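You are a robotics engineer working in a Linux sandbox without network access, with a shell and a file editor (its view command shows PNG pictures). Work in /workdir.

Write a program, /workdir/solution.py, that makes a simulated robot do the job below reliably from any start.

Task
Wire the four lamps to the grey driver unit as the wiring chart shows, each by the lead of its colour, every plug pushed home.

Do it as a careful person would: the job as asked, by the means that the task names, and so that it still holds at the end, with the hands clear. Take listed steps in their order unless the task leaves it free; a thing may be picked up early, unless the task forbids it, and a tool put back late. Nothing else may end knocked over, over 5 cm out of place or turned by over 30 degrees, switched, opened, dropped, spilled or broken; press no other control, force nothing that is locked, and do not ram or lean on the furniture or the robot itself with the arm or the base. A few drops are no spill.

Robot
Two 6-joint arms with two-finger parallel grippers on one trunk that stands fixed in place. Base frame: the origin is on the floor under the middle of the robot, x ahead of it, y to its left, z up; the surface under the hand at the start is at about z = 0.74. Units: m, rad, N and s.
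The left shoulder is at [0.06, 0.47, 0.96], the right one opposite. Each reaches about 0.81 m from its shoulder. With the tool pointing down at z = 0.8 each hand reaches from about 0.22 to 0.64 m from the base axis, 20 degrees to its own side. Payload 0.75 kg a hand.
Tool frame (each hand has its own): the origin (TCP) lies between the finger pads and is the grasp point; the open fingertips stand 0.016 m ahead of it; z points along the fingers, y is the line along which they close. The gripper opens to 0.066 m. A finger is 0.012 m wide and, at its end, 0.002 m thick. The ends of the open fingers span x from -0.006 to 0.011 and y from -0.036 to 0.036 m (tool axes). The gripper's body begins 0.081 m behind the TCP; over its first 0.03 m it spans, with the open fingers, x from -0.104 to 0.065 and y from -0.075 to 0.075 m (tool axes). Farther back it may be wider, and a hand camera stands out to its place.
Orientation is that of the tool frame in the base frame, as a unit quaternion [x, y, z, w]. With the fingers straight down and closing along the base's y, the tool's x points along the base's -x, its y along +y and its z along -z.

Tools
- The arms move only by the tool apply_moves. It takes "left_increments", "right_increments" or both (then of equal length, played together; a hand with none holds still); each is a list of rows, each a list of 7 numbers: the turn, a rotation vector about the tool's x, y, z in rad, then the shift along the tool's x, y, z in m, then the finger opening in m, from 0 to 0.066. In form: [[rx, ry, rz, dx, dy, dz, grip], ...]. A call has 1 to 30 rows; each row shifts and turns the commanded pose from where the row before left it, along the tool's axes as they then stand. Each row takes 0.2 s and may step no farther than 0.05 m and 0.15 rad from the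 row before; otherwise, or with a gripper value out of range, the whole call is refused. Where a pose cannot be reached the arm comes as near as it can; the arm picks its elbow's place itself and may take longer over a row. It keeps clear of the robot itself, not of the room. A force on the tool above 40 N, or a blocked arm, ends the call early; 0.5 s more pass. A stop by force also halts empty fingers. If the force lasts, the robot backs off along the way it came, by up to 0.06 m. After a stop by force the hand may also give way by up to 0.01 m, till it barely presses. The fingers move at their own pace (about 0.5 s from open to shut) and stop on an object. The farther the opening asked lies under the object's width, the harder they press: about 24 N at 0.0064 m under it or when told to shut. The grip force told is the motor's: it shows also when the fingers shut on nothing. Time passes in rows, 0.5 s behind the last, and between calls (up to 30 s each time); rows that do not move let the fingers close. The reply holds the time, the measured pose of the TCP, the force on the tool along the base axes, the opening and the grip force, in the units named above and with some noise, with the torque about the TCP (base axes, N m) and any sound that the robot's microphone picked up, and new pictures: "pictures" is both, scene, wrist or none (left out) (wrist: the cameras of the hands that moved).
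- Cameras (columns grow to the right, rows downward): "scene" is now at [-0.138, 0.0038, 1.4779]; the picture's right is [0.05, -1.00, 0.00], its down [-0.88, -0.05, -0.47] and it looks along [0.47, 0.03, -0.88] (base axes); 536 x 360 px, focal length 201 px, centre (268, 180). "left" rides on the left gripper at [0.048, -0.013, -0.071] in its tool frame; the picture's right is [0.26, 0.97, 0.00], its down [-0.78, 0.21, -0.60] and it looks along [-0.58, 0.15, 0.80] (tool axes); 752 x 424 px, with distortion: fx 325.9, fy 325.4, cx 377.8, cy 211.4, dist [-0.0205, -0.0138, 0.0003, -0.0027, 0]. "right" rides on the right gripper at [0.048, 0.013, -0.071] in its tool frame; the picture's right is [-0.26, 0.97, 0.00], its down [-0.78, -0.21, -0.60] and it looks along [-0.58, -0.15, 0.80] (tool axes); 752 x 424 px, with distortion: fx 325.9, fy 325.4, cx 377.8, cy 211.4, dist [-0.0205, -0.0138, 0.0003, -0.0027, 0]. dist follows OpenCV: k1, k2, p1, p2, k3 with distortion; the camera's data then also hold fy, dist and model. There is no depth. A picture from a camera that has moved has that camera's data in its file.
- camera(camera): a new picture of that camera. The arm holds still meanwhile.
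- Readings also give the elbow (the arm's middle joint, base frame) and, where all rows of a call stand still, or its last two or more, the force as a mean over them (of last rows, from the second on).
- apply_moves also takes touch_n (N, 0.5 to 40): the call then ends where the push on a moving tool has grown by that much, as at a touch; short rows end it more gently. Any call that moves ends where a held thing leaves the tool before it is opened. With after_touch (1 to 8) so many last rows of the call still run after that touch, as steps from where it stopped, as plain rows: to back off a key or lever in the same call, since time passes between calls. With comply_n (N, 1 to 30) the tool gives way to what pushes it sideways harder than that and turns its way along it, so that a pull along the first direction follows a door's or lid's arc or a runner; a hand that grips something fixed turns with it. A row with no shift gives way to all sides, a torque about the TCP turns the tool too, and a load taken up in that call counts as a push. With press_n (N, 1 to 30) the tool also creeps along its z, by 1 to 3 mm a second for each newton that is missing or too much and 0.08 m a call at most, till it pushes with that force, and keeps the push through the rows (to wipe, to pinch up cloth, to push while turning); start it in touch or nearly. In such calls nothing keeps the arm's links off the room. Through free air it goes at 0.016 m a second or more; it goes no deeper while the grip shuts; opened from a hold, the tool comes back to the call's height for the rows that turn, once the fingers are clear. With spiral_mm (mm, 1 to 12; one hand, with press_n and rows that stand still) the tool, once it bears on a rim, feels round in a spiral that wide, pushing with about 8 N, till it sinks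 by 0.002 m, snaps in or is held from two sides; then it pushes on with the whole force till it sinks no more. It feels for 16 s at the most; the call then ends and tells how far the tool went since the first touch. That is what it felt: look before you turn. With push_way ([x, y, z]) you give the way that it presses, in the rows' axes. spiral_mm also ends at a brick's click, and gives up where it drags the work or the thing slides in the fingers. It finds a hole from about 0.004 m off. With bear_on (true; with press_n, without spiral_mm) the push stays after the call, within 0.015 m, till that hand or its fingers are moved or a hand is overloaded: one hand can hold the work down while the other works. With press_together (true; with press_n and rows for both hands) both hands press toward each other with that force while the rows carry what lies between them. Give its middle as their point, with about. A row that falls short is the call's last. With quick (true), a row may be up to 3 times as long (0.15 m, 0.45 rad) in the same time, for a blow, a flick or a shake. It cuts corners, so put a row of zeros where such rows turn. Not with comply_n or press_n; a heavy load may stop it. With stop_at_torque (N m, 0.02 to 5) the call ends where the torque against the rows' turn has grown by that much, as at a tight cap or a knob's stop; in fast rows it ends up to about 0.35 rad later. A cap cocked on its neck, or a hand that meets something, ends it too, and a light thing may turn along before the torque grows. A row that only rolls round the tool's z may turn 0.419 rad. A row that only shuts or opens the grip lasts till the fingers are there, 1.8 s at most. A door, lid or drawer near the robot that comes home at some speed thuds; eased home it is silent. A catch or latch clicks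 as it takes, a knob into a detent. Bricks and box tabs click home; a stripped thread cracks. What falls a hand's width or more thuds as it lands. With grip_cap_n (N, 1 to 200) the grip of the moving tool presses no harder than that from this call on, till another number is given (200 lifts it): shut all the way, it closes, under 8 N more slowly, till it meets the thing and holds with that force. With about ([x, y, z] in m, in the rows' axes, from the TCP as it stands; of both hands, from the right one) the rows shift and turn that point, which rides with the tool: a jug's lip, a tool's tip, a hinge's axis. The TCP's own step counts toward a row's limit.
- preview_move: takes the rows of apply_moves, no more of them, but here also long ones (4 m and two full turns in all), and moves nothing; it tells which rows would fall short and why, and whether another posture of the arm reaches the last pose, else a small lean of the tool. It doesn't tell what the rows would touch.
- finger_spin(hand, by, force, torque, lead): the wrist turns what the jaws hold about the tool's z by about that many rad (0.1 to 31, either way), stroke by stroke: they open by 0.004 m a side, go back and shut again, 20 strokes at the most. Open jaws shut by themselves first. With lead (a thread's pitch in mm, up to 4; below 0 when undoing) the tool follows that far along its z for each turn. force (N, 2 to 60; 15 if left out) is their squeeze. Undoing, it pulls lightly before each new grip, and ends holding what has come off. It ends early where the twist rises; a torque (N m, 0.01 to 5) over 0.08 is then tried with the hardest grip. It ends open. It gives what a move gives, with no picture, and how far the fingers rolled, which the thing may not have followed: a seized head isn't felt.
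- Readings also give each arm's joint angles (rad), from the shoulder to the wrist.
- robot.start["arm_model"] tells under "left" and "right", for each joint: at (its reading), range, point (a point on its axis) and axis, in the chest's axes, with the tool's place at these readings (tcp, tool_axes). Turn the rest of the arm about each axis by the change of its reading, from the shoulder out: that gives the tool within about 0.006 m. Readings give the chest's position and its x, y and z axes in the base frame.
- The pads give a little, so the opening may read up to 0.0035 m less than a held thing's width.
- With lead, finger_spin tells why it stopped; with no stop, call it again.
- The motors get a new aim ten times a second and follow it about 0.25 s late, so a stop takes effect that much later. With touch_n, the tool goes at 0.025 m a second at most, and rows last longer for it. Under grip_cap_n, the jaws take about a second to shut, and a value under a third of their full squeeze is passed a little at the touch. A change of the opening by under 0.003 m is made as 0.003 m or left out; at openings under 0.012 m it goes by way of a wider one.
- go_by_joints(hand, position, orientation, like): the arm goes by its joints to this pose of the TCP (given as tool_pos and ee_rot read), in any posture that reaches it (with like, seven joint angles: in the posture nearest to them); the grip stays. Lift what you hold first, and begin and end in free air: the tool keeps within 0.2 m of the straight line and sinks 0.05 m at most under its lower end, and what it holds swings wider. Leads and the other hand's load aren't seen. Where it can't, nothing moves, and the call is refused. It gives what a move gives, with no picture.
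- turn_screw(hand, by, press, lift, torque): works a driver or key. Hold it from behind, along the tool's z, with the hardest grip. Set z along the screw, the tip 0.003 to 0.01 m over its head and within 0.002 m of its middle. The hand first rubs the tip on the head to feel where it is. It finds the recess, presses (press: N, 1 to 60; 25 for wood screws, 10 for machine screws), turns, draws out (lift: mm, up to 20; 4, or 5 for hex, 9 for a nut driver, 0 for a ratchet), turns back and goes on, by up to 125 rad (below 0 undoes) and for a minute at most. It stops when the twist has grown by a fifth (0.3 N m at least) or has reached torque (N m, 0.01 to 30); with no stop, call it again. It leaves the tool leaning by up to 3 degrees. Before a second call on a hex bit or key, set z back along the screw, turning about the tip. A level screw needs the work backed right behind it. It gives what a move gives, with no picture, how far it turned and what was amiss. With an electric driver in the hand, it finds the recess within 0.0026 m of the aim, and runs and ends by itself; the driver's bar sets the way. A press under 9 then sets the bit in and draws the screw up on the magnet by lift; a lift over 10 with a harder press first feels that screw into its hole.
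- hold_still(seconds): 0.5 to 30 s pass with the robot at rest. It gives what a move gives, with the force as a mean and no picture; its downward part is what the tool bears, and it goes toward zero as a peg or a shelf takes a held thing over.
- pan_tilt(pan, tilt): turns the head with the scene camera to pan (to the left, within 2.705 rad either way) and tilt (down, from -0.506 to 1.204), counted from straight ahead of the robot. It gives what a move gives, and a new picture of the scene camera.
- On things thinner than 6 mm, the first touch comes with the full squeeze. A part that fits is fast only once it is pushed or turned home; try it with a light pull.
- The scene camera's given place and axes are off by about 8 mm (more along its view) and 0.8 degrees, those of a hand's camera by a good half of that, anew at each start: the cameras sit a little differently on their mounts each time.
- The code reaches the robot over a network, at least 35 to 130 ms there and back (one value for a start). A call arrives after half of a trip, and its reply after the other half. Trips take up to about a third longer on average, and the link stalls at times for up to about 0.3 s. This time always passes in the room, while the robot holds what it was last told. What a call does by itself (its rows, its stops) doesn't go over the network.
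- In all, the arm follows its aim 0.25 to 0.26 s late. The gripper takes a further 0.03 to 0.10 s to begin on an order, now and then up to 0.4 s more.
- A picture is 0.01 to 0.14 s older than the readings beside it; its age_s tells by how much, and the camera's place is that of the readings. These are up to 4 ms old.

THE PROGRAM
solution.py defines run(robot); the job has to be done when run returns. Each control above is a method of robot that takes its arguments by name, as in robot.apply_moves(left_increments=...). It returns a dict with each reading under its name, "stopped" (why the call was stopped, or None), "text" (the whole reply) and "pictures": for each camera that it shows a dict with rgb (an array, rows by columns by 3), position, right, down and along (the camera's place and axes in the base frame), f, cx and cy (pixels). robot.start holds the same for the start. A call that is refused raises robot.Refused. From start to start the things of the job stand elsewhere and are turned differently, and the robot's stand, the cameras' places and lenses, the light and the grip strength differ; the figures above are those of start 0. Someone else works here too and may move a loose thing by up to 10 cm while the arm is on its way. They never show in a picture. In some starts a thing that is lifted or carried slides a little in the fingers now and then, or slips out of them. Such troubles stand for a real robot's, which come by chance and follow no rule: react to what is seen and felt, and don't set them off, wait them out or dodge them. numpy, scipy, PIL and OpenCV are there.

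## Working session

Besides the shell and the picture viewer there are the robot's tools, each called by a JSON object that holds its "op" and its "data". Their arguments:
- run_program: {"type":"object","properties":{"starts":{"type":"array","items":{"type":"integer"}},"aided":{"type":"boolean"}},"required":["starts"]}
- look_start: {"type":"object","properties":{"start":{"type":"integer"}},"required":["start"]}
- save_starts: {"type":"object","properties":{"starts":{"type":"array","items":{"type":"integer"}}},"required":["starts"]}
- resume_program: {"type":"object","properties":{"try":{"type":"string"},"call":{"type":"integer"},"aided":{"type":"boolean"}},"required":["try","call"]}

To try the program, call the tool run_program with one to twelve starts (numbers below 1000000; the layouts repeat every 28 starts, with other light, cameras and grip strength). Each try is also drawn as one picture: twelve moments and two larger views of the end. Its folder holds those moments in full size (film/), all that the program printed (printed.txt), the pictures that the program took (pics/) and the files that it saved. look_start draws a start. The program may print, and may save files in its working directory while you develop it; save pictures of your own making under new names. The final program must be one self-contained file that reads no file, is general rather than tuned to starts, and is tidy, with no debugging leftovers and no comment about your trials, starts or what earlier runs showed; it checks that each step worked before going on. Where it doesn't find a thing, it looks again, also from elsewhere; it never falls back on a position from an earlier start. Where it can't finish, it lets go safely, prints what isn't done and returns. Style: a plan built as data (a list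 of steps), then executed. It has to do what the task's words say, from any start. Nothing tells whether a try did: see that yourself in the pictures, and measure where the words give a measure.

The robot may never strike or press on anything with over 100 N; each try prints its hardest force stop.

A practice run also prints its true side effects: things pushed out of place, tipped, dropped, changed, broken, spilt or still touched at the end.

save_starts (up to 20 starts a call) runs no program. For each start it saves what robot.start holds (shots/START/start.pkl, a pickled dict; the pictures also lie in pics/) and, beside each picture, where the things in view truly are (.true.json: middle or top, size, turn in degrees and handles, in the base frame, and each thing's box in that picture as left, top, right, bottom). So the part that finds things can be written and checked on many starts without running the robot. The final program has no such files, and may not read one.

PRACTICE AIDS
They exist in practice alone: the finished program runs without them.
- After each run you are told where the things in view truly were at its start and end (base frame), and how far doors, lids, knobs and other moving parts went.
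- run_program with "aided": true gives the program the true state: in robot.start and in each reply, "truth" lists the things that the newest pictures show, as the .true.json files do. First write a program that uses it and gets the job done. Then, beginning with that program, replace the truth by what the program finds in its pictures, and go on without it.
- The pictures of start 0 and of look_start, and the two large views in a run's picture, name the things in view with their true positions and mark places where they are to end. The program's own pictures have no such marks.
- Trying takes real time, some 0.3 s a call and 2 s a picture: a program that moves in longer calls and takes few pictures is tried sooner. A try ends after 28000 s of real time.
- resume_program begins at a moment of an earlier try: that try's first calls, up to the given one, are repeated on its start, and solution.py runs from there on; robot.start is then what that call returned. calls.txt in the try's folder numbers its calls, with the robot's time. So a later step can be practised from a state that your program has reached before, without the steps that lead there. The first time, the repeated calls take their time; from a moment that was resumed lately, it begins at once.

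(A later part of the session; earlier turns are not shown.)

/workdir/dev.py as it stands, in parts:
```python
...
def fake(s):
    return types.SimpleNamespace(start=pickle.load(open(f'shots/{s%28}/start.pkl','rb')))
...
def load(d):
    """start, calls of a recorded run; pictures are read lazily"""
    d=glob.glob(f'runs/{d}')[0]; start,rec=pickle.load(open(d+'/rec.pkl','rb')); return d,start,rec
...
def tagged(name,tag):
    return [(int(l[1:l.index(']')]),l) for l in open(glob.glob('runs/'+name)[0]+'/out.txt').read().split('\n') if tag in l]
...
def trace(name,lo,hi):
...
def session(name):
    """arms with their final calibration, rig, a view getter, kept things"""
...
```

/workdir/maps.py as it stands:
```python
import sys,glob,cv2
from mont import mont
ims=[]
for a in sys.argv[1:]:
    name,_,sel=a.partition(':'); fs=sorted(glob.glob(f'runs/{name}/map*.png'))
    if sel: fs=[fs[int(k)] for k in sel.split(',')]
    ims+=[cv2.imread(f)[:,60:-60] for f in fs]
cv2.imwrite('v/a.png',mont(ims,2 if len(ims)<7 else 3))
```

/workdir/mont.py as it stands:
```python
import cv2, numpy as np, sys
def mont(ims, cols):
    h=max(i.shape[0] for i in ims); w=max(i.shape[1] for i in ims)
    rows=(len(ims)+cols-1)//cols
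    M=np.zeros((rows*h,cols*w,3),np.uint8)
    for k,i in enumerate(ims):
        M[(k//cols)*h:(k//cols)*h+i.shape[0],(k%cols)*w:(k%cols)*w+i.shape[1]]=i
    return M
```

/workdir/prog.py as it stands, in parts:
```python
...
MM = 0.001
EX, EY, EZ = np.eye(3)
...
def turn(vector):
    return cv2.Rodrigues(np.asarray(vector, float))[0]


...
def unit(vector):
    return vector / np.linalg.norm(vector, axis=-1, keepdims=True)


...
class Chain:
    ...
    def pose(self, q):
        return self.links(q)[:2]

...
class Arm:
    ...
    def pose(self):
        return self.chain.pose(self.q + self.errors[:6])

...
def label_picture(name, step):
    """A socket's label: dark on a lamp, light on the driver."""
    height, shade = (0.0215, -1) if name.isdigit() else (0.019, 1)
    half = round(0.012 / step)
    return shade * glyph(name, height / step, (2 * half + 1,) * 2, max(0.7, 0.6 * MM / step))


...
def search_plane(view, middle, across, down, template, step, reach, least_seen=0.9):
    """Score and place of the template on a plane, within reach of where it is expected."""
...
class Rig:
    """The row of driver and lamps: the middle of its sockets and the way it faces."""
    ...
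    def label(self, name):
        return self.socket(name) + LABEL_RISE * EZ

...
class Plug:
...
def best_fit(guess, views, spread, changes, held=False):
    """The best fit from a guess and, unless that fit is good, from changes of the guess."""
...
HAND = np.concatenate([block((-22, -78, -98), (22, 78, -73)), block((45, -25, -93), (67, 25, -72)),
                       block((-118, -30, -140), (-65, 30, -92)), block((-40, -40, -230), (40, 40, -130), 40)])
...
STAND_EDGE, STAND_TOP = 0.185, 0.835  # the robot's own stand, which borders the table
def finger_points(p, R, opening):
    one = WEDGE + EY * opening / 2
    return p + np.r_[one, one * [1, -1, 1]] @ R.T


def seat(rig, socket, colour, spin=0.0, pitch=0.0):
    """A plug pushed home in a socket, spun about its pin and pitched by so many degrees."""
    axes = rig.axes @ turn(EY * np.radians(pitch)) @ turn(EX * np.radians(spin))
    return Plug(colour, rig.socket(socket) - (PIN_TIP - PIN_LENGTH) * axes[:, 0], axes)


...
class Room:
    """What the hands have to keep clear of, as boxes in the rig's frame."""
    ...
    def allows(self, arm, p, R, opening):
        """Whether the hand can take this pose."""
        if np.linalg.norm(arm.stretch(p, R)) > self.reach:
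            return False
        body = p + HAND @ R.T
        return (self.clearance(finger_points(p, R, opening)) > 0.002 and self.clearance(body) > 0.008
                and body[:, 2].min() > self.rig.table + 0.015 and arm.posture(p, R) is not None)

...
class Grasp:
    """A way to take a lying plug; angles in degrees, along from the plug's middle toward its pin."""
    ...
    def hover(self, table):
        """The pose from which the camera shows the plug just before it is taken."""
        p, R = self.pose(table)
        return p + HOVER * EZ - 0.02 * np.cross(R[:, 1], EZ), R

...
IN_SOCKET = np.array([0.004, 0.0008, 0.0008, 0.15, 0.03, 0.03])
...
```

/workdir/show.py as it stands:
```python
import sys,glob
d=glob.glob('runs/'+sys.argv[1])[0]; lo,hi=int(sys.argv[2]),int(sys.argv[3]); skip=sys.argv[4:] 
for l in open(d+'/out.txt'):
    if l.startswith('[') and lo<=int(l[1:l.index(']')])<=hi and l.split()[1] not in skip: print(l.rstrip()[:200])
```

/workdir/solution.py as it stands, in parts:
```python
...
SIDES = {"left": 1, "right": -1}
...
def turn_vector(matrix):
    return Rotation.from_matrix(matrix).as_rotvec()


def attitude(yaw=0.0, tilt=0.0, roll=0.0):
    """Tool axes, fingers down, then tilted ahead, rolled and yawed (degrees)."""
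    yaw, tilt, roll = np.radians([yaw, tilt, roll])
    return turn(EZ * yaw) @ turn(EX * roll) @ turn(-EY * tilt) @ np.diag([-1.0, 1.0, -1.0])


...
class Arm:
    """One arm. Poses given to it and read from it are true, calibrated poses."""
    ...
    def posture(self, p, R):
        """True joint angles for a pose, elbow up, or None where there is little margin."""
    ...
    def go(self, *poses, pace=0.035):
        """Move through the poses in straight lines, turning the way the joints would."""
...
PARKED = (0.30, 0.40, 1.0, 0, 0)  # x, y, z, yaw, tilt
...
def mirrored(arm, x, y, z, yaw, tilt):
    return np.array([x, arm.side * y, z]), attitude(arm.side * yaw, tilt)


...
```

View /workdir/v/a.png

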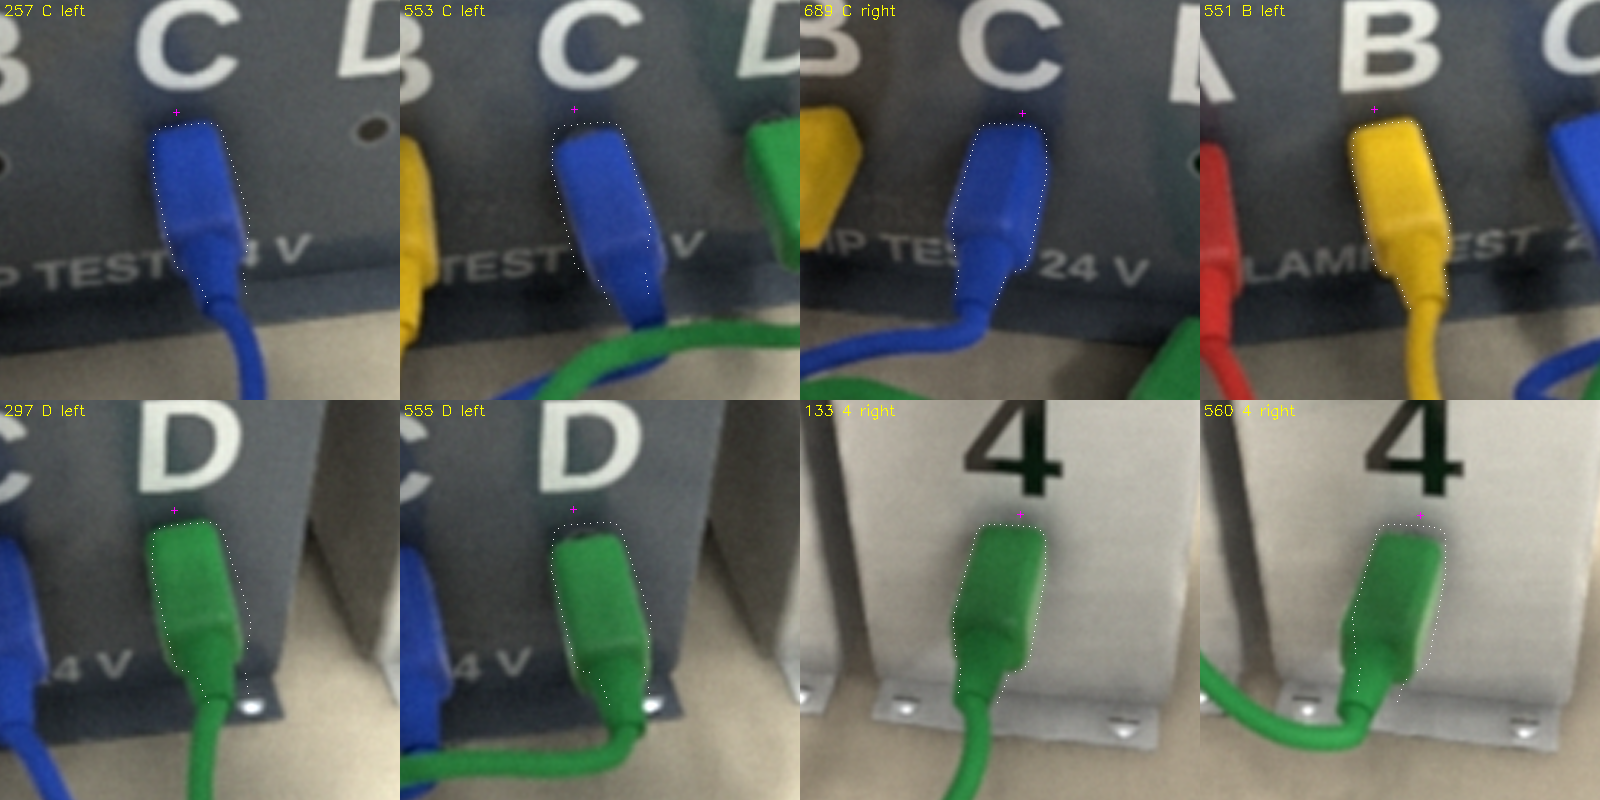

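```bash
cd /workdir && cat > t28.py <<'E'
from dev import *
from multiprocessing import Pool
import re
W={'A':'red','2':'red','B':'yellow','3':'yellow','C':'blue','1':'blue','D':'green','4':'green'}
def one(name):
    A,rig,view,kept=session(name); d,start,rec=load(name)
    since={}
    for k,l in tagged(name,' SEAT '):
        if float(l.split()[3])>0.45: since.setdefault(l.split()[2],k)
    res={s:[] for s in since}
    for k in [i+1 for i,c in enumerate(rec) if c[2]['pictures'] and i+1>=min(since.values())]:
        v=view(k); p0=v.position.copy()
        for s in since:
            if k<since[s]: continue
            v.position=p0.copy(); home=seat(rig,s,W[s])
            ray=rig.label(s)-p0
            if unit(ray)@rig.inward<0.3 or np.linalg.norm(ray)>0.26: continue
            score,at=search_plane(v,rig.label(s),-rig.leftward,-EZ,label_picture(s,0.5*MM),0.5*MM,0.008)
            if score<0.75: continue
            v.position=p0-(at-rig.label(s))
            plug=best_fit(home,[v],IN_SOCKET,[(0,0,0,0.4,0,0),(0,0,0,-0.4,0,0)])
            if plug.match>0.8: res[s].append((k,(plug.middle-home.middle)@rig.inward/MM))
    moves=[(k,l.split()[2][0]+'>'+l.split('->')[1].split()[0]) for k,l in tagged(name,' MOVE ')]
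    return name,moves,res
if __name__=='__main__':
    for name,moves,res in Pool(2).map(one,sys.argv[1:]):
        print(name,' '.join(f'{k}:{m}' for k,m in moves))
        for s,v in res.items(): print('  ',s,' '.join(f'{k}:{x:.1f}' for k,x in v))
E
python t28.py 019_start36 019_start43 019_start40 019_start42
```

```text
019_start36 63:g>4 105:r>2 145:r>A 186:b>C 226:b>1 266:g>D 277:y>3 291:y>B 332:g>D 375:y>3 426:b>C
   4 96:0.4 345:-0.4 426:0.1 520:-0.0 524:-0.0 552:0.1
   2 136:0.6 197:-0.2 257:-0.2 411:-1.3 413:-0.9 419:-0.9 497:-1.5 533:-0.8 535:-1.2 537:-1.3 539:-1.0 545:-0.9
   A 177:0.1 217:0.2 237:-0.7 323:-0.9 415:-1.3 417:-1.0 526:-0.8 529:-1.2 531:-1.3 533:-1.2 541:-1.3 543:-1.1
   C 217:-0.2 323:-0.9 388:-0.8 415:-1.4 417:-1.7 419:-2.0 421:-2.0 524:-0.6 526:-0.8 529:-0.3 531:-0.5 541:-0.6 543:-0.4 545:-0.5 547:-1.0
   1 257:0.5 411:0.4 415:0.3 535:0.2 537:0.1 541:0.0
   B 323:0.3 415:-0.2 417:-0.1 419:0.0 524:-0.5 526:-0.5 529:-0.7 531:-0.9 541:-0.9 543:-0.6 545:-0.5
   D 366:0.5 408:-0.2 419:0.5 421:0.3 424:-0.5 522:-1.2 524:-1.3 526:-1.4 543:-1.1 545:-0.8 547:-0.9 550:-1.3
   3 408:0.5 424:0.3 426:0.0 440:0.1 443:0.1 459:-0.1 461:-0.2 464:0.1 478:-0.1 480:-0.1 483:-0.0 497:-0.2 499:-0.2 502:-0.3 520:-0.1 522:0.2 550:0.1 552:-0.0
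019_start43 63:b>C 104:g>4 146:b>1 188:g>D 228:y>3 270:r>A 312:r>2 354:y>B 371:y>B 439:b>1
   C 95:0.1 219:-0.3 243:-0.2 422:-1.0 428:-1.0 430:-1.1 433:-0.8 435:-0.5 480:-0.6 482:-0.8 484:-0.9 497:-1.0 499:-1.1 502:-0.8 504:-0.6
   4 137:0.5 439:0.2 476:-0.1 508:0.2
   1 179:0.5 282:-0.0 404:-0.1 422:-1.4 424:-2.4 428:-1.5 430:-1.4 491:0.5 493:0.6 497:-0.3 499:-0.3
   D 219:0.2 261:-0.2 422:0.0 430:-0.1 433:0.0 435:0.1 437:-0.2 478:-0.4 480:0.0 482:-0.0 499:-0.2 502:0.0 504:0.3 506:-0.1
   3 261:0.3 437:0.3 439:-0.1 476:-0.3 478:0.0 506:0.3 508:-0.0
   A 303:-0.0 345:-0.4 422:-1.2 426:-0.9 428:-1.3 430:-1.0 482:-1.0 484:-0.8 486:-0.9 489:-0.8 495:-1.1 497:-1.2 499:-1.1 502:-0.8
   2 345:-0.5 424:-1.4 426:-0.9 486:-0.5 489:-0.9 491:-1.3 493:-1.0 495:-1.0
   B 422:-0.3 430:-0.3 433:-0.1 435:0.1 480:-0.2 482:-0.2 484:-0.3 486:-0.3 497:-0.3 499:-0.2 502:-0.2 504:-0.1
019_start40 63:r>2 103:g>4 142:r>A 182:b>1 225:b>C 266:g>D 306:y>B 408:y>B 488:y>3 560:g>4 603:r>A 650:b>C 698:g>D
   2 94:0.5 216:0.0 280:-0.4 545:-0.1 547:0.2 553:-0.0 601:0.1 603:-0.2 648:0.2 650:-0.3 696:0.1 698:-0.3
   4 133:0.4 560:-2.6 592:0.4 639:0.2 685:0.3
   A 173:-0.4 399:-1.2 462:-2.1 547:-1.6 549:-2.0 551:-2.2 597:-1.9 599:-2.2 601:-1.7 644:-0.8 646:-0.4 648:-0.3 689:-0.3 692:-0.7 694:-0.7 696:-0.5
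   1 216:-0.1 334:-0.5 371:-0.5 425:-0.6 545:-0.0 549:-0.2 603:-0.2 644:-0.1 650:-0.2 692:0.1 698:-0.2
   C 257:-0.3 297:-0.8 399:-2.6 462:-3.6 549:-3.3 551:-3.4 553:-3.5 555:-3.6 597:-3.4 599:-3.3 644:-3.4 646:-3.3 689:-0.7 692:-0.2 694:-0.7
   D 297:0.3 399:-3.3 462:-3.3 542:-4.3 551:-3.7 553:-3.5 555:-3.5 558:-4.1 594:-4.2 597:-3.7 641:-4.3 644:-3.8
   B 462:0.3 549:0.1 551:-0.1 553:-0.1 597:0.0 599:0.0 644:0.0 646:0.1 689:-0.2 692:0.1 694:-0.0
   3 542:0.4 555:-0.1 558:0.3 560:0.0 592:-0.3 594:-0.3 639:-0.3 641:-0.2 666:-0.1 685:-0.5 687:-0.2
019_start42 63:r>2 104:g>4 145:g>D 186:b>1 227:b>C 237:b>C 248:r>A 288:y>B 331:b>C 375:y>3 399:y>3 451:r>A 519:y>B 567:y>B 637:b>C
   2 95:0.8 218:0.3 279:0.3 301:0.1 304:0.1 436:0.1 438:0.4 444:-0.0 497:0.2 500:0.4 502:0.1 504:-0.0 506:0.4 512:-0.1 553:0.1 556:0.3 558:0.0 622:0.1 624:0.3 630:0.0 680:0.1 683:0.3 685:0.1 687:-0.1 689:0.3 695:-0.1
   4 136:0.5 451:-0.3 487:-0.4 491:0.1 519:-0.3 543:-0.3 633:0.0 637:-0.3 670:-0.3 674:-0.0 698:0.2
   D 177:-1.1 366:-0.6 433:-0.4 442:-0.7 444:-0.5 449:-0.5 468:-0.9 489:-0.6 510:-0.8 517:-0.5 545:-0.6 547:-0.8 549:-0.9 628:-0.6 630:-0.9 633:-0.9 635:-0.5 672:-0.6 674:-0.8 676:-0.8 693:-0.7 695:-1.0 698:-0.9 700:-0.5
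   1 218:1.0 436:-0.8 440:0.4 502:-0.7 504:-0.8 508:-0.1 558:-1.5 622:-1.4 626:-0.7 685:-1.4 687:-1.3 691:-0.8
   A 279:-0.2 322:0.1 366:0.3 438:-1.6 440:-1.8 442:-1.4 493:-0.0 495:-0.5 497:-0.5 500:-0.3 506:-0.3 508:-0.5 510:-0.9 549:-0.3 551:-0.6 553:-0.9 556:-0.6 619:-0.9 624:-1.0 626:-1.1 628:-1.5 676:-0.5 678:-0.8 680:-1.2 683:-1.0 689:-1.1 691:-1.2 693:-1.6
   B 322:0.1 366:0.2 440:-0.8 442:-0.8 444:-0.6 447:-0.1 495:-0.9 497:-1.5 508:-1.4 510:-1.7 512:-1.6 619:0.4 626:0.0 628:-0.0 630:-0.0 633:0.1 674:-0.1 676:-0.0 678:-0.0 680:-0.1 691:-0.1 693:-0.3 695:-0.6 698:-0.2
   C 366:-0.3 440:-1.4 442:-1.3 444:-1.3 447:-0.1 491:-0.2 493:-0.5 495:-0.9 508:-1.2 510:-1.4 512:-1.4 515:-0.1 547:-1.8 549:-1.7 551:-1.5 619:-1.8 626:-1.7 628:-2.0 630:-2.3 633:-1.6 674:0.1 676:-0.3 678:-0.6 691:-0.4 693:-0.5 695:-1.0 698:-0.1
   3 433:0.5 449:0.4 451:0.3 487:0.2 489:0.2 495:-0.1 517:0.2 519:0.1 543:0.0 545:0.1 551:-0.1 619:-0.2 635:0.0 637:-0.0 670:-0.1 672:-0.0 678:-0.2 700:0.1
```

```bash
cd /workdir && python maps.py $(for s in 36 37 38 39 40 41 42 43 44 45 46; do echo 019_start$s:0; done) 018_start35:0; python sum.py 019_start38 019_start37 019_start45
```

```text
== runs/019_start37
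[57] rL t30 r0 w0 a0 >2 s0 c0.5: E snap@20 [2 0.97 0.7]
[98] gL t30 r0 w0 a0 >D s0 c0.8: E snap@20 [D 0.99 -0.4]
[139] rL t30 r-12 w-15 a0 >A s0 c1.9: E snap@17 [A 0.99 -0.1]
[181] gL t30 r0 w0 a-5 >4 s-24 c2.6: E snap@20 [4 0.94 -1.0]
[224] bL t20 r24 w0 a0 >1 s0 c2.7: FAIL the left hand was stopped: out of reach
[235] yL t20 r-24 w-15 a0 >B s0 c3.4: FAIL the fingers do not hold the plug alone
[257] yL t30 r-12 w-15 a-9 >B s0 c2.8: E snap@20 [B 0.99 0.5]
[300] yR t30 r0 w0 a0 >3 s12 c1.4: held0.42 E snap@17 {pop snap} [4 0.00 0.0] [3 0.98 -1.8] [D 1.00 -0.9] [B 0.99 -0.2] [A 0.99 -0.4] [2 0.97 -0.6]
[351] gR t30 r0 w15 a0 >4 s0 c1.2: E STOP d0.8 E STOP d0.7 E miss@17/1.5 d1.5 E snap@20 {snap pop} [4 0.96 0.4] [3 0.00 0.0] [D 0.99 -0.7] [B 0.99 -0.7] [A 1.00 -0.1] [2 0.97 -0.5]
[467] yL t30 r0 w0 a0 >3 s-12 c1.1: E snap@20 [3 0.97 0.5]
[506] bL t20 r24 w0 a-9 >1 s0 c4.1: FAIL the left hand was stopped: out of reach
[518] bL t20 r24 w15 a0 >1 s0 c5.0: FAIL the fingers do not hold the plug alone
[541] bL t20 r24 w0 a-9 >1 s0 c6.2: FAIL the left hand was stopped: out of reach
[553] bL t20 r24 w15 a0 >1 s0 c7.1: E snap@20 [1 0.98 1.1]
[595] bL t30 r0 w-15 a0 >C s0 c1.4: E snap@20 [C 0.99 -0.5] [1 0.97 0.5] [2 0.95 -0.3] [A 0.99 -0.2] [B 0.99 -1.0] [C 0.99 -0.2] [D 0.99 -0.3] [3 0.97 -0.1] [4 0.97 0.0]
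[645] calls 645 real 1696 cpu 106 clock 941.6
== runs/019_start38
[63] gR t30 r0 w0 a0 >4 s0 c0.4: E snap@17 [4 0.98 1.1]
[104] yL t30 r0 w0 a0 >B s0 c0.4: E snap@20 [B 0.99 0.5]
[144] yR t30 r0 w0 a0 >3 s0 c0.7: E snap@17 [3 0.98 0.6]
[184] gR t30 r0 w0 a0 >D s0 c0.8: E snap@17 [D 0.98 -0.3]
[226] rL t30 r0 w-15 a0 >A s0 c1.0: E snap@17 [A 0.98 -0.0]
[264] bL t20 r24 w0 a0 >1 s0 c3.1: E snap@20 [1 0.98 0.5]
[307] bL t30 r-12 w0 a-5 >C s-12 c1.3: E snap@20 [C 0.98 -0.6]
[370] calls 370 real 1124 cpu 81 clock 586.6
== runs/019_start45
[63] rL t30 r0 w0 a0 >2 s0 c0.3: E snap@17 [2 0.95 0.3]
[102] gR t30 r0 w0 a0 >4 s0 c0.3: E snap@17 [4 0.98 -0.0]
[142] gR t30 r0 w0 a0 >D s0 c0.4: E snap@20 [D 0.99 -0.0]
[183] yR t20 r12 w0 a0 >3 s0 c1.1: E snap@20 [3 0.98 -0.4]
[225] yL t30 r0 w-15 a0 >B s-12 c1.3: E snap@17 [B 0.97 0.2]
[265] rR t30 r0 w0 a0 >A s24 c1.8: E snap@20 [A 0.99 -0.5]
[307] bR t30 r-12 w-15 a0 >C s0 c1.8: E snap@17 [C 0.97 -0.4]
[348] bL t30 r24 w0 a0 >1 s0 c2.6: FAIL the fingers do not hold the plug alone
[370] bL t30 r24 w0 a-9 >1 s0 c4.0: E snap@20 [1 0.97 0.4] [1 0.99 0.4] [2 0.97 -0.2] [A 0.99 -0.7] [B 0.99 -1.6] [C 0.99 -0.2] [D 0.99 -0.4] [3 0.98 0.1] [4 0.98 -0.9]
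[423] calls 423 real 1184 cpu 79 clock 641.5
```

View /workdir/v/a.png

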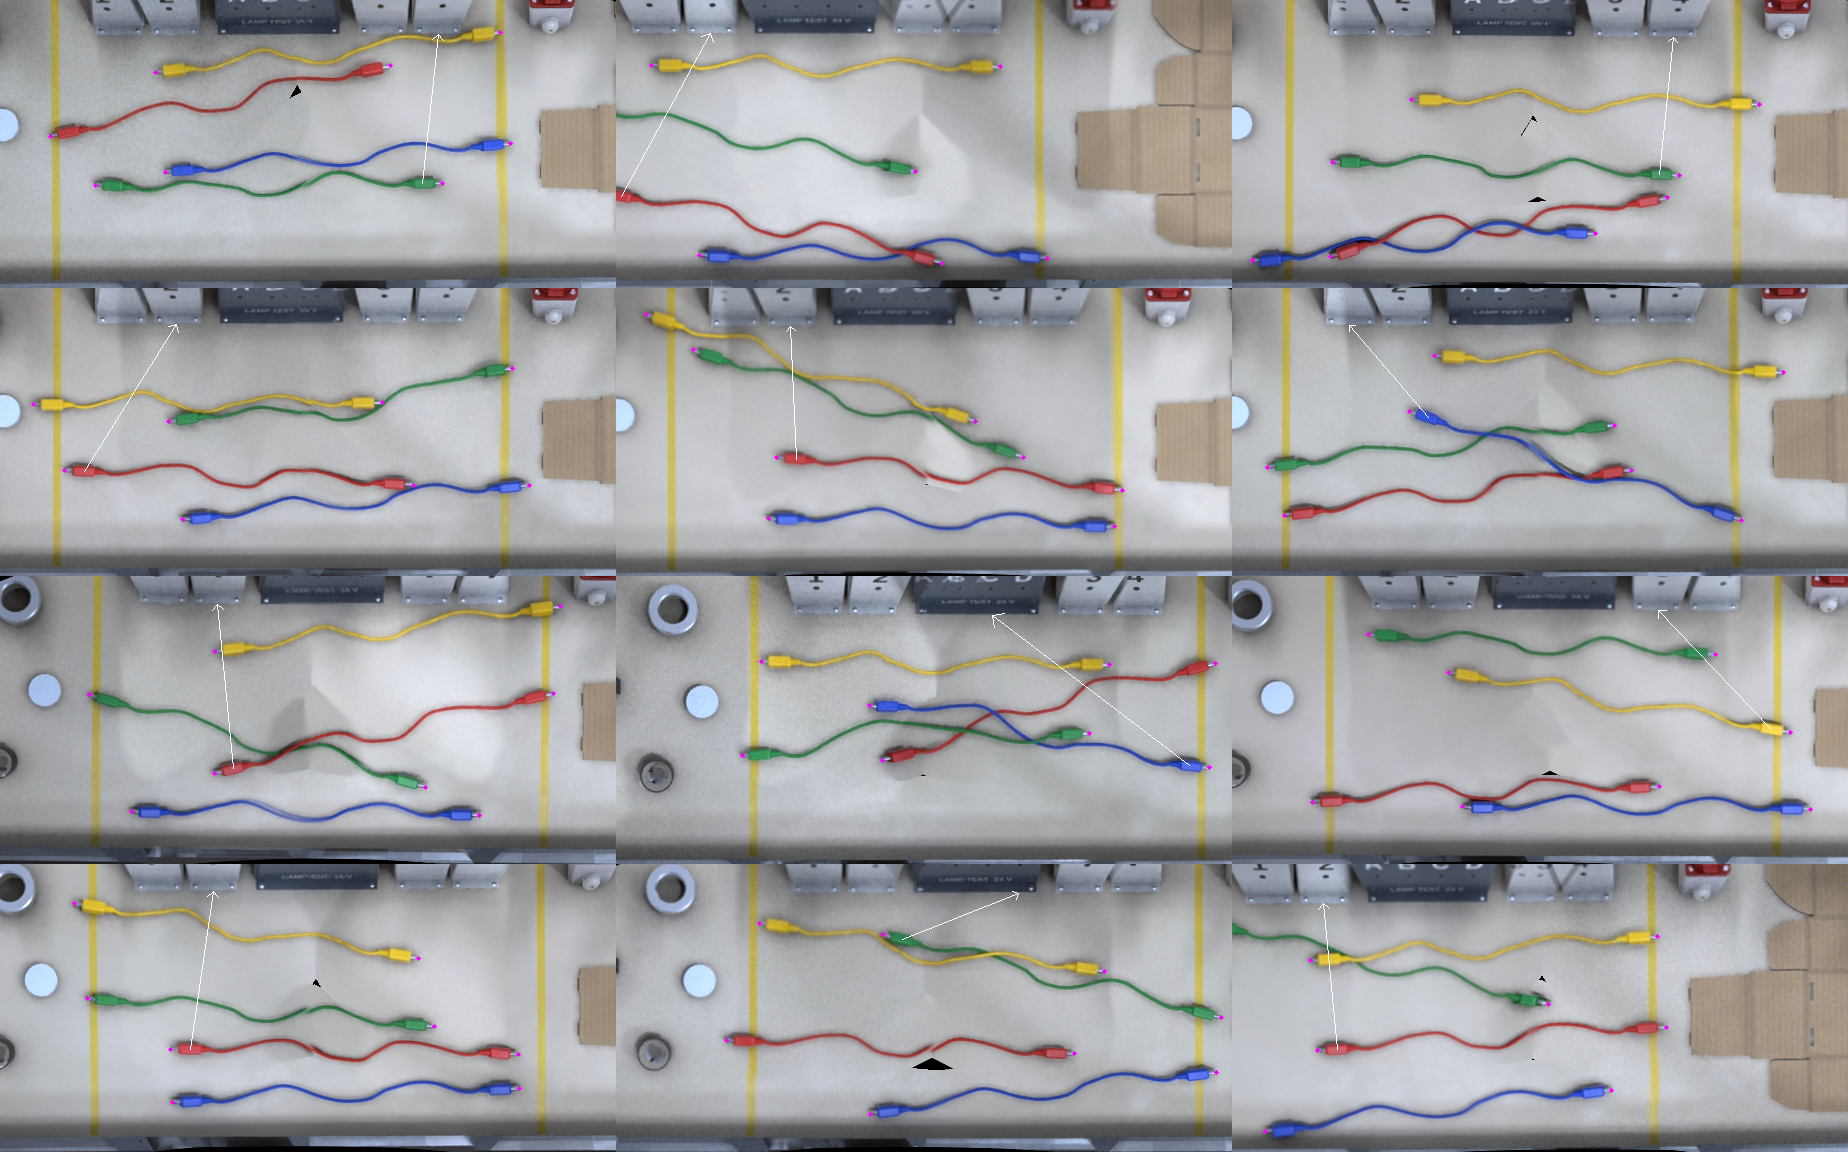

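```bash
cd /workdir && python maps.py 019_start38:3,4,5,6,7,8 019_start45:5,6,7
```

```text
(no output)
```

View /workdir/v/a.png

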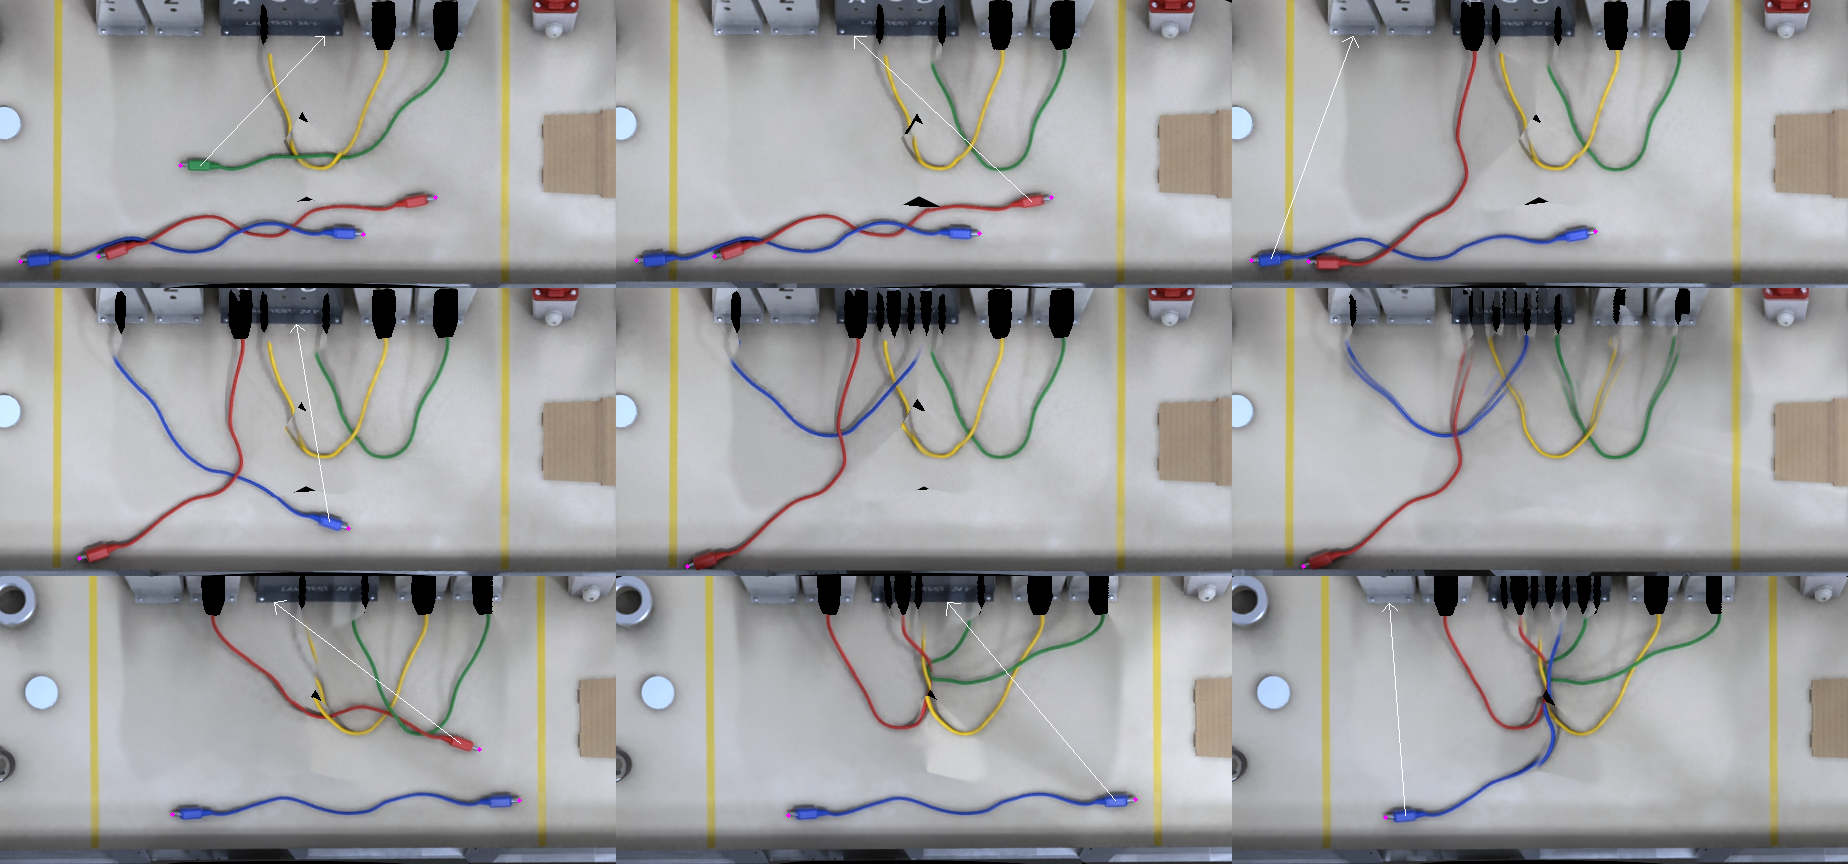

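```bash
cd /workdir && python - <<'E'
from dev import *
for name in sorted(glob.glob('runs/01[89]*')):
    d,start,rec=load(name[5:])
    for i,(n,kw,r) in enumerate(rec):
        if 'out of reach' in r['text']:
            h='left' if 'left_increments' in kw else 'right'
            print(name[-2:],i+1,h,np.round(r[h+'_tool_pos'],3),len(kw[h+'_increments']),[l[:330] for l in r['text'].split('\n') if 'reach' in l])
E
python show.py 019_start37 224 256; python show.py 019_start45 348 381
```

```text
33 400 left [0.244 0.184 0.789] 1 ["left hand out of reach, approached as far as the arm can: row 1 (row 1: the arm would meet the robot's body; short by 0.006 m and 0.0 rad)"]
37 225 left [0.217 0.23  0.837] 17 ["left hand out of reach, approached as far as the arm can: row 17 (row 17: the arm would meet the robot's body; short by 0.035 m and 0.0 rad)"]
37 508 left [0.212 0.228 0.838] 20 ["left hand out of reach, approached as far as the arm can: row 20 (row 20: the arm would meet the robot's body; short by 0.036 m and 0.0 rad)"]
37 543 left [0.216 0.223 0.836] 21 ["left hand out of reach, approached as far as the arm can: row 21 (row 21: the arm would meet the robot's body; short by 0.034 m and 0.0 rad)"]
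[224] FITS red 0 []
[224] FITS yellow 2 [([0.448, 0.316, 0.743], 89, 0.99), ([0.447, -0.07, 0.743], -89, 0.97)]
[224] FITS green 0 []
[224] FITS blue 2 [([0.21, -0.129, 0.743], -97, 0.97), ([0.211, 0.256, 0.746], 91, 0.97), ([0.208, -0.106, 0.744], 106, 0.33), ([0.206, 0.235, 0.744], -112, 0.34)]
[224] MOVE blue [0.2107 0.2562 0.746 ] 91 left tilt 20 roll 24 twist 0 along 0.0 open 0.027 -> 1 [0.488  0.3373 0.7787] [0. 0. 0.] cost 2.738 2.738
[225] FAILED the left hand was stopped: out of reach
[226] HEARD
[235] FITS red 0 []
[235] FITS yellow 2 [([0.448, 0.316, 0.743], 89, 0.99), ([0.446, -0.07, 0.743], -90, 0.98)]
[235] FITS green 0 []
[235] FITS blue 2 [([0.211, 0.257, 0.746], 91, 0.96), ([0.209, -0.129, 0.742], -97, 0.94), ([0.207, -0.105, 0.744], 105, 0.32), ([0.214, 0.23, 0.742], -91, 0.34)]
[235] MOVE yellow [0.4485 0.3163 0.7433] 89 left tilt 20 roll -24 twist -15 along 0.0 open 0.027 -> B [0.4884 0.1553 0.7787] [0. 0. 0.] cost 3.358 3.358
[238] HOVER 0.991 [ 0.2552  0.5166 -0.1904] 0.792
[240]   down 0.027 [  1.4   1.1 -20.3] [2.8 1.9 0. ] [ 0.4 -1.   3.9]
[241]   down 0.02 [  1.6  -1.2 -12.9] [4.3 0.6 0.3] [-0.6  0.   3.4]
[242]   down 0.013 [ 2.9 -1.9 -3.4] [ 6.9 -1.4  2.3] [-5.8  2.6  4. ]
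[243]   down 0.004 [ 0.8 -0.5  1.8] [ 7.6 -1.9  1.5] [-8.1  5.2  8. ]
[245] GRIP 0.014
[245] FAILED the fingers do not hold the plug alone
[248] HEARD
[348] FITS red 0 []
[348] FITS yellow 0 []
[348] FITS green 0 []
[348] FITS blue 1 [([0.231, 0.169, 0.746], 95, 0.93), ([0.229, 0.148, 0.747], -105, 0.36), ([0.355, -0.006, 0.748], 26, 0.17), ([0.301, -0.001, 0.75], -59, 0.21)]
[348] MOVE blue [0.2307 0.1686 0.7464] 95 left tilt 30 roll 24 twist 0 along 0.0 open 0.027 -> 1 [0.4959 0.189  0.7813] [0. 0. 0.] cost 2.609 2.609
[350] HOVER 0.987 [ 0.6717  0.9677 -0.1122] -0.234
[352]   down 0.025 [ -1.3   3.5 -22.2] [-0.8  4.9 -4.6] [ 0.7 -2.4  1.9]
[353]   down 0.022 [ -0.6   1.  -15.5] [-1.4  5.9 -4.9] [ 0.  -1.7  3.2]
[354]   down 0.016 [-0.1 -0.4 -8.4] [-1.5  5.5 -4.8] [-0.3 -0.8  3.4]
[355]   down 0.009 [ 0.4 -1.9 -1.6] [-1.1  3.6 -4.3] [-2.1  2.7  2.7]
[356]   down 0.002 [ 0.7 -2.6  0.6] [-0.4  1.1 -5.4] [-4.5  8.5  7.2]
[358] GRIP 0.014
[358] FAILED the fingers do not hold the plug alone
[361] HEARD
[370] FITS red 0 []
[370] FITS yellow 0 []
[370] FITS green 0 []
[370] FITS blue 1 [([0.228, 0.169, 0.746], 98, 0.89), ([0.314, -0.006, 0.748], 152, 0.22), ([0.227, 0.147, 0.747], -103, 0.36), ([0.367, -0.01, 0.745], 8, 0.28)]
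[370] MOVE blue [0.2281 0.169  0.746 ] 98 left tilt 30 roll 24 twist 0 along -0.009 open 0.027 -> 1 [0.4959 0.189  0.7813] [0. 0. 0.] cost 4.01 4.01
[373] HOVER 0.993 [0.4727 0.4777 0.005 ] -0.662
[375]   down 0.024 [ -1.8   2.3 -20.4] [-1.3  3.8 -3.3] [ 1.2 -2.9  1.5]
[376]   down 0.021 [ -0.8   0.9 -14.8] [-2.1  4.7 -4.7] [-0.6 -0.7  2.9]
[377]   down 0.015 [-0.5  0.  -7.5] [-2.6  4.7 -4.4] [ 0.  -1.4  3.1]
[378]   down 0.008 [ 0.0943 -0.9055 -0.6445] [-2.5  3.9 -3.4] [-0.4 -0.7  3.6]
[379]   down 0.001 [ 0.3 -1.2  0.8] [-2.2  2.7 -4.9] [-4.   6.3  6.2]
[381] GRIP 0.012
```

```bash
cd /workdir && cat src/[a-y]_*.py > solution.py && cat >> solution.py <<'E'


def run(robot):
    import pickle
    rng = np.random.default_rng(0)
    arms = [Arm(robot, n) for n in SIDES]
    for a in arms:
        a.go(mirrored(a, *PARKED))
    arm = arms[0]
    arm.go((np.array([0.33, 0.2, 0.9]), attitude(45, 10)))
    out = []
    for k in range(500):
        while True:
            R = attitude(rng.uniform(-30, 130), rng.choice([30, 20, 10, 0]), rng.choice([0, 12, -12, 24, -24]))
            p = np.array([rng.uniform(0.19, 0.26), rng.uniform(0.0, 0.38), rng.choice([0.75, 0.75, 0.79, 0.79, 0.85])])
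            if arm.posture(p, R) is not None:
                break
        grip = float(rng.choice([0.021, 0.027, 0.042]))
        at, axes = arm.command
        rows = []
        for pp in (p + [0.08, 0, 0.1], p):
            rows.append([*turn_vector(axes.T @ R).tolist(), *(axes.T @ (pp - at)).tolist(), grip])
            at, axes = pp, R
        r = robot.preview_move(left_increments=rows)
        out.append((p, R, grip, r["text"], [k for k in r]))
    pickle.dump(out, open("probe.pkl", "wb"))
E
python -m py_compile solution.py
```

```text
(no output)
```

{"op": "run_program", "data": {"starts": [0]}}

```text
start 0: the program ran to its end; ended at 73 s after 503 calls; force stops 0; side effects: none; picture: runs/020_start0/film.png
truly, at the start (base frame, m): blue lead middle [0.322, 0.12, 0.745]; blue plug middle [0.329, 0.313, 0.746], turned -128.0 degrees; blue plug middle [0.327, -0.073, 0.746], turned -112.0 degrees; red lead middle [0.269, -0.079, 0.743]; red plug middle [0.319, 0.107, 0.746], turned -131.0 degrees; red plug middle [0.215, -0.264, 0.746], turned -66.0 degrees; green lead middle [0.368, -0.037, 0.743]; green plug middle [0.373, 0.155, 0.746], turned -124.0 degrees; green plug middle [0.359, -0.23, 0.746], turned -49.0 degrees; yellow lead middle [0.431, 0.107, 0.743]; yellow plug middle [0.466, 0.296, 0.746], turned -146.0 degrees; yellow plug middle [0.391, -0.082, 0.746], turned -61.0 degrees; frosted lens middle [0.378, 0.38, 0.746], turned -90.0 degrees; brown mailer left inner wall middle [0.343, -0.327, 0.741], turned to 0.0 degrees (shut 90.0, open 0.0); reflector middle [0.288, 0.435, 0.75], turned -90.0 degrees; bezel middle [0.488, 0.415, 0.75], turned -90.0 degrees
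truly, at the end (base frame, m): blue lead middle [0.322, 0.12, 0.745]; blue plug middle [0.329, 0.313, 0.746], turned -128.0 degrees; blue plug middle [0.327, -0.073, 0.746], turned -112.0 degrees; red lead middle [0.269, -0.079, 0.743]; red plug middle [0.319, 0.107, 0.746], turned -131.0 degrees; green lead middle [0.368, -0.037, 0.743]; green plug middle [0.373, 0.155, 0.746], turned -124.0 degrees; green plug middle [0.359, -0.23, 0.746], turned -49.0 degrees; yellow lead middle [0.431, 0.107, 0.743]; yellow plug middle [0.466, 0.296, 0.746], turned -146.0 degrees; yellow plug middle [0.391, -0.082, 0.746], turned -61.0 degrees; frosted lens middle [0.378, 0.38, 0.746], turned -90.0 degrees; brown mailer left front ear middle [0.256, -0.416, 0.741], turned to -0.0 degrees (shut 90.0, open 0.0); brown mailer left outer wall middle [0.343, -0.402, 0.741], turned to -0.0 degrees (shut 90.0, open 0.0); brown mailer left wall top middle [0.343, -0.364, 0.741], turned to 0.0 degrees (shut 90.0, open 0.0); brown mailer left inner wall middle [0.343, -0.327, 0.741], turned to 0.0 degrees (shut 90.0, open 0.0)
truly, parts that move: brown mailer left inner wall turns from 90 (shut) to 0 (open) degrees: 0 at the start, 0 to 0 on the way, 0 at the end; brown mailer left outer wall turns from 90 (shut) to 0 (open) degrees: -0 at the start, -0 to -0 on the way, -0 at the end; brown mailer left front ear turns from 90 (shut) to 0 (open) degrees: -0 at the start, -0 to -0 on the way, -0 at the end; brown mailer left wall top turns from 90 (shut) to 0 (open) degrees: 0 at the start, 0 to 0 on the way, 0 at the end
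```

```bash
cd /workdir && cat > t29.py <<'E'
from dev import *
import re,collections
O=pickle.load(open('runs/020_start0/probe.pkl','rb'))
print(O[0][4]); 
c=collections.Counter(re.sub(r'[\d.]+','#',o[3])[:260] for o in O)
for t,n in c.most_common(8): print(n,repr(t))
rig=Rig([0.5,0.035,0.7815,0]); room=Room(rig,{})
arm=Arm(fake(0),'left')
rows=[]
for p,R,g,t,_ in O:
    bad="body" in t
    f=finger_points(p,R,g); h=p+HAND@R.T
    st=lambda P: np.maximum(P[:,0]-STAND_EDGE,P[:,2]-STAND_TOP).min()
    rows.append((bad,st(f),st(h),room.allows(arm,p,R,g) or (st(f)>0.002 and st(h)>0.008),*p))
rows=np.array(rows,float)
print('bad',rows[:,0].mean(),'allowed&bad',((rows[:,0]==1)&(rows[:,3]==1)).sum(),'allowed&ok',((rows[:,0]==0)&(rows[:,3]==1)).sum(),'notallowed&ok',((rows[:,0]==0)&(rows[:,3]==0)).sum())
for r,o in zip(rows,O):
    if r[0] and r[3]: 
        R=o[1]; print(r[1:3].round(3),r[4:].round(3),o[2],'z',R[:,2].round(2),'y',R[:,1].round(2),re.findall(r'short by [\d.]+',o[3]))
E
python t29.py | head -70
```

```text
['stopped', 'text', 'left hand would fall short', 'pictures']
199 'every row is in reach'
89 "left hand would fall short: row # (row #: the arm would meet the robot's body; short by # m and # rad; no clear posture reaches the last pose from here)"
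63 "left hand would fall short: row # (row #: the arm would meet the robot's body; short by # m and # rad; no clear posture reaches the last pose from here; it does with the tool turned by [-#, #, #] rad about the base axes)"
45 "left hand would fall short: row # (row #: the arm would meet the robot's body; short by # m and # rad; no clear posture reaches the last pose from here; it does with the tool turned by [-#, #, -#] rad about the base axes)"
24 'left hand would fall short: row # (row #: joint # at its end (# is at the shoulder); short by # m and # rad; no clear posture reaches the last pose from here)'
23 'left hand would fall short: row #, # (row #: joint # at its end (# is at the shoulder); short by # m and # rad; no clear posture reaches the last pose from here)'
16 "left hand would fall short: row # (row #: the arm would meet the robot's body; short by # m and # rad; no clear posture reaches the last pose from here; it does with the tool turned by [#, #, #] rad about the base axes)"
10 'left hand would fall short: row #, # (row #: joint # at its end (# is at the shoulder); short by # m and # rad; no clear posture reaches the last pose from here; it does with the tool turned by [-#, #, #] rad about the base axes)'
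bad 0.44 allowed&bad 5 allowed&ok 132 notallowed&ok 148
[0.003 0.022] [0.211 0.292 0.79 ] 0.027 z [-0.49  0.36 -0.79] y [-0.87 -0.29  0.41] ['short by 0.004']
[0.016 0.05 ] [0.23  0.374 0.85 ] 0.027 z [ 0.4  -0.04 -0.91] y [-0.91  0.09 -0.41] ['short by 0.005']
[0.01 0.05] [0.227 0.363 0.85 ] 0.042 z [ 0.29 -0.29 -0.91] y [-0.64  0.65 -0.41] ['short by 0.008']
[0.007 0.023] [0.226 0.364 0.79 ] 0.021 z [-0.04  0.17 -0.98] y [-0.97 -0.24  0.  ] ['short by 0.009']
[0.006 0.011] [0.232 0.339 0.79 ] 0.027 z [ 0.04  0.34 -0.94] y [-0.99  0.12  0.  ] ['short by 0.009']
```

```bash
cd /workdir && cat > t30.py <<'E'
from dev import *
A,rig,view,kept=session('019_start37'); arm=A['left']; room=Room(rig,{})
plug=Plug('blue',np.array([0.2107,0.2562,0.746]),turn(EZ*np.radians(91)))
st=lambda P: np.maximum(P[:,0]-STAND_EDGE,P[:,2]-STAND_TOP).min()
for tw,al in ((0,0),(0,-0.009),(15,0)):
    g=Grasp(arm,plug,20,24,tw,al,0.027,0)
    for p,R in (g.pose(rig.table),g.hover(rig.table)):
        print(p,arm.chain.pose(arm.posture(p,R)-arm.errors[:6])[0],[round(st(finger_points(p,R,o)),4) for o in (0.027,0.042)],st(p+HAND@R.T))
O=pickle.load(open('runs/020_start0/probe.pkl','rb'))
rows=np.array([("body" in t,st(finger_points(p,R,g)),st(finger_points(p,R,0.027)),st(p+HAND@R.T),*p,g) for p,R,g,t,_ in O if 'joint' not in t],float)
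for col in (1,2):
  print([(lo,int(m.sum()),round(rows[m,0].mean(),2)) for lo in np.arange(-30,24,4) for m in [(rows[:,col]*1e3>=lo)&(rows[:,col]*1e3<lo+4)&(rows[:,3]>0.008)&(rows[:,5]<0.3)] if m.sum()])
print([(lo,int(m.sum()),round(rows[m,0].mean(),2)) for lo in np.arange(-30,24,4) for m in [(rows[:,3]*1e3>=lo)&(rows[:,3]*1e3<lo+4)&(rows[:,1]>0.002)] if m.sum()])
E
python t30.py; python - <<'E'
from dev import *
trace('019_start37',224,226)
E
```

```text
[0.215 0.255 0.762] [0.212 0.25  0.766] [np.float64(0.0072), np.float64(0.0004)] 0.008282174633416295
[0.215 0.236 0.797] [0.212 0.232 0.801] [np.float64(0.0075), np.float64(0.0007)] 0.02722855420901052
[0.215 0.246 0.762] [0.212 0.241 0.766] [np.float64(0.0074), np.float64(0.0005)] 0.008282174633416295
[0.215 0.227 0.797] [0.212 0.223 0.801] [np.float64(0.0077), np.float64(0.0009)] 0.027385625866946067
[0.215 0.256 0.762] [0.214 0.251 0.766] [np.float64(0.0079), np.float64(0.0014)] 0.011958726978582274
[0.22  0.238 0.797] [0.218 0.233 0.801] [np.float64(0.013), np.float64(0.0064)] 0.036937083001433835
[(np.int64(-26), 2, np.float64(1.0)), (np.int64(-22), 4, np.float64(1.0)), (np.int64(-18), 2, np.float64(1.0)), (np.int64(-14), 7, np.float64(1.0)), (np.int64(-10), 3, np.float64(1.0)), (np.int64(-6), 11, np.float64(0.82)), (np.int64(-2), 13, np.float64(0.15)), (np.int64(2), 10, np.float64(0.1)), (np.int64(6), 16, np.float64(0.0)), (np.int64(10), 9, np.float64(0.0)), (np.int64(14), 8, np.float64(0.0)), (np.int64(18), 14, np.float64(0.0)), (np.int64(22), 10, np.float64(0.0))]
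[(np.int64(-22), 3, np.float64(1.0)), (np.int64(-18), 6, np.float64(1.0)), (np.int64(-14), 4, np.float64(1.0)), (np.int64(-10), 5, np.float64(1.0)), (np.int64(-6), 10, np.float64(0.9)), (np.int64(-2), 10, np.float64(0.1)), (np.int64(2), 14, np.float64(0.14)), (np.int64(6), 12, np.float64(0.0)), (np.int64(10), 11, np.float64(0.0)), (np.int64(14), 10, np.float64(0.0)), (np.int64(18), 13, np.float64(0.0)), (np.int64(22), 11, np.float64(0.0))]
[(np.int64(-30), 6, np.float64(1.0)), (np.int64(-26), 4, np.float64(0.75)), (np.int64(-22), 3, np.float64(0.0)), (np.int64(-18), 9, np.float64(0.56)), (np.int64(-14), 7, np.float64(0.29)), (np.int64(-10), 10, np.float64(0.0)), (np.int64(-6), 5, np.float64(0.0)), (np.int64(-2), 11, np.float64(0.18)), (np.int64(2), 11, np.float64(0.09)), (np.int64(6), 12, np.float64(0.17)), (np.int64(10), 12, np.float64(0.08)), (np.int64(14), 8, np.float64(0.0)), (np.int64(18), 8, np.float64(0.0)), (np.int64(22), 4, np.float64(0.5))]
224 l 1 370.1 cmd [329.1 295.9 986.5] lag [-1.1  1.9  4.2] rot [-0.3 -0.4  0.1] dq [-0.3 -0.9  0.2  0.1  0.2 -0.2] F [ 6.8 -2.4 -1. ] 0.0659  
225 l 17 377.0 cmd [212.2 232.2 800.9] lag [ -4.9   2.3 -36. ] rot [0.5 0.7 0.1] dq [ 0.2  4.9  1.3  0.6 -5.4 -0.7] F [ 2.1 -1.5  3.6] 0.0419  ["left hand out of reach, approached as far as the arm can: row 17 (row 17: the arm would meet the robot's body; short by 0.035 m and 0.0 rad)"]
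226 l 2 378.0 cmd [217.1 229.9 871.1] lag [ 4.6 -5.8  8.3] rot [-1.3 -1.3  0. ] dq [ 0.1 -1.1 -1.1 -0.1  0.3  0.2] F [-0.6  1.6 -5.5] 0.0419  
```

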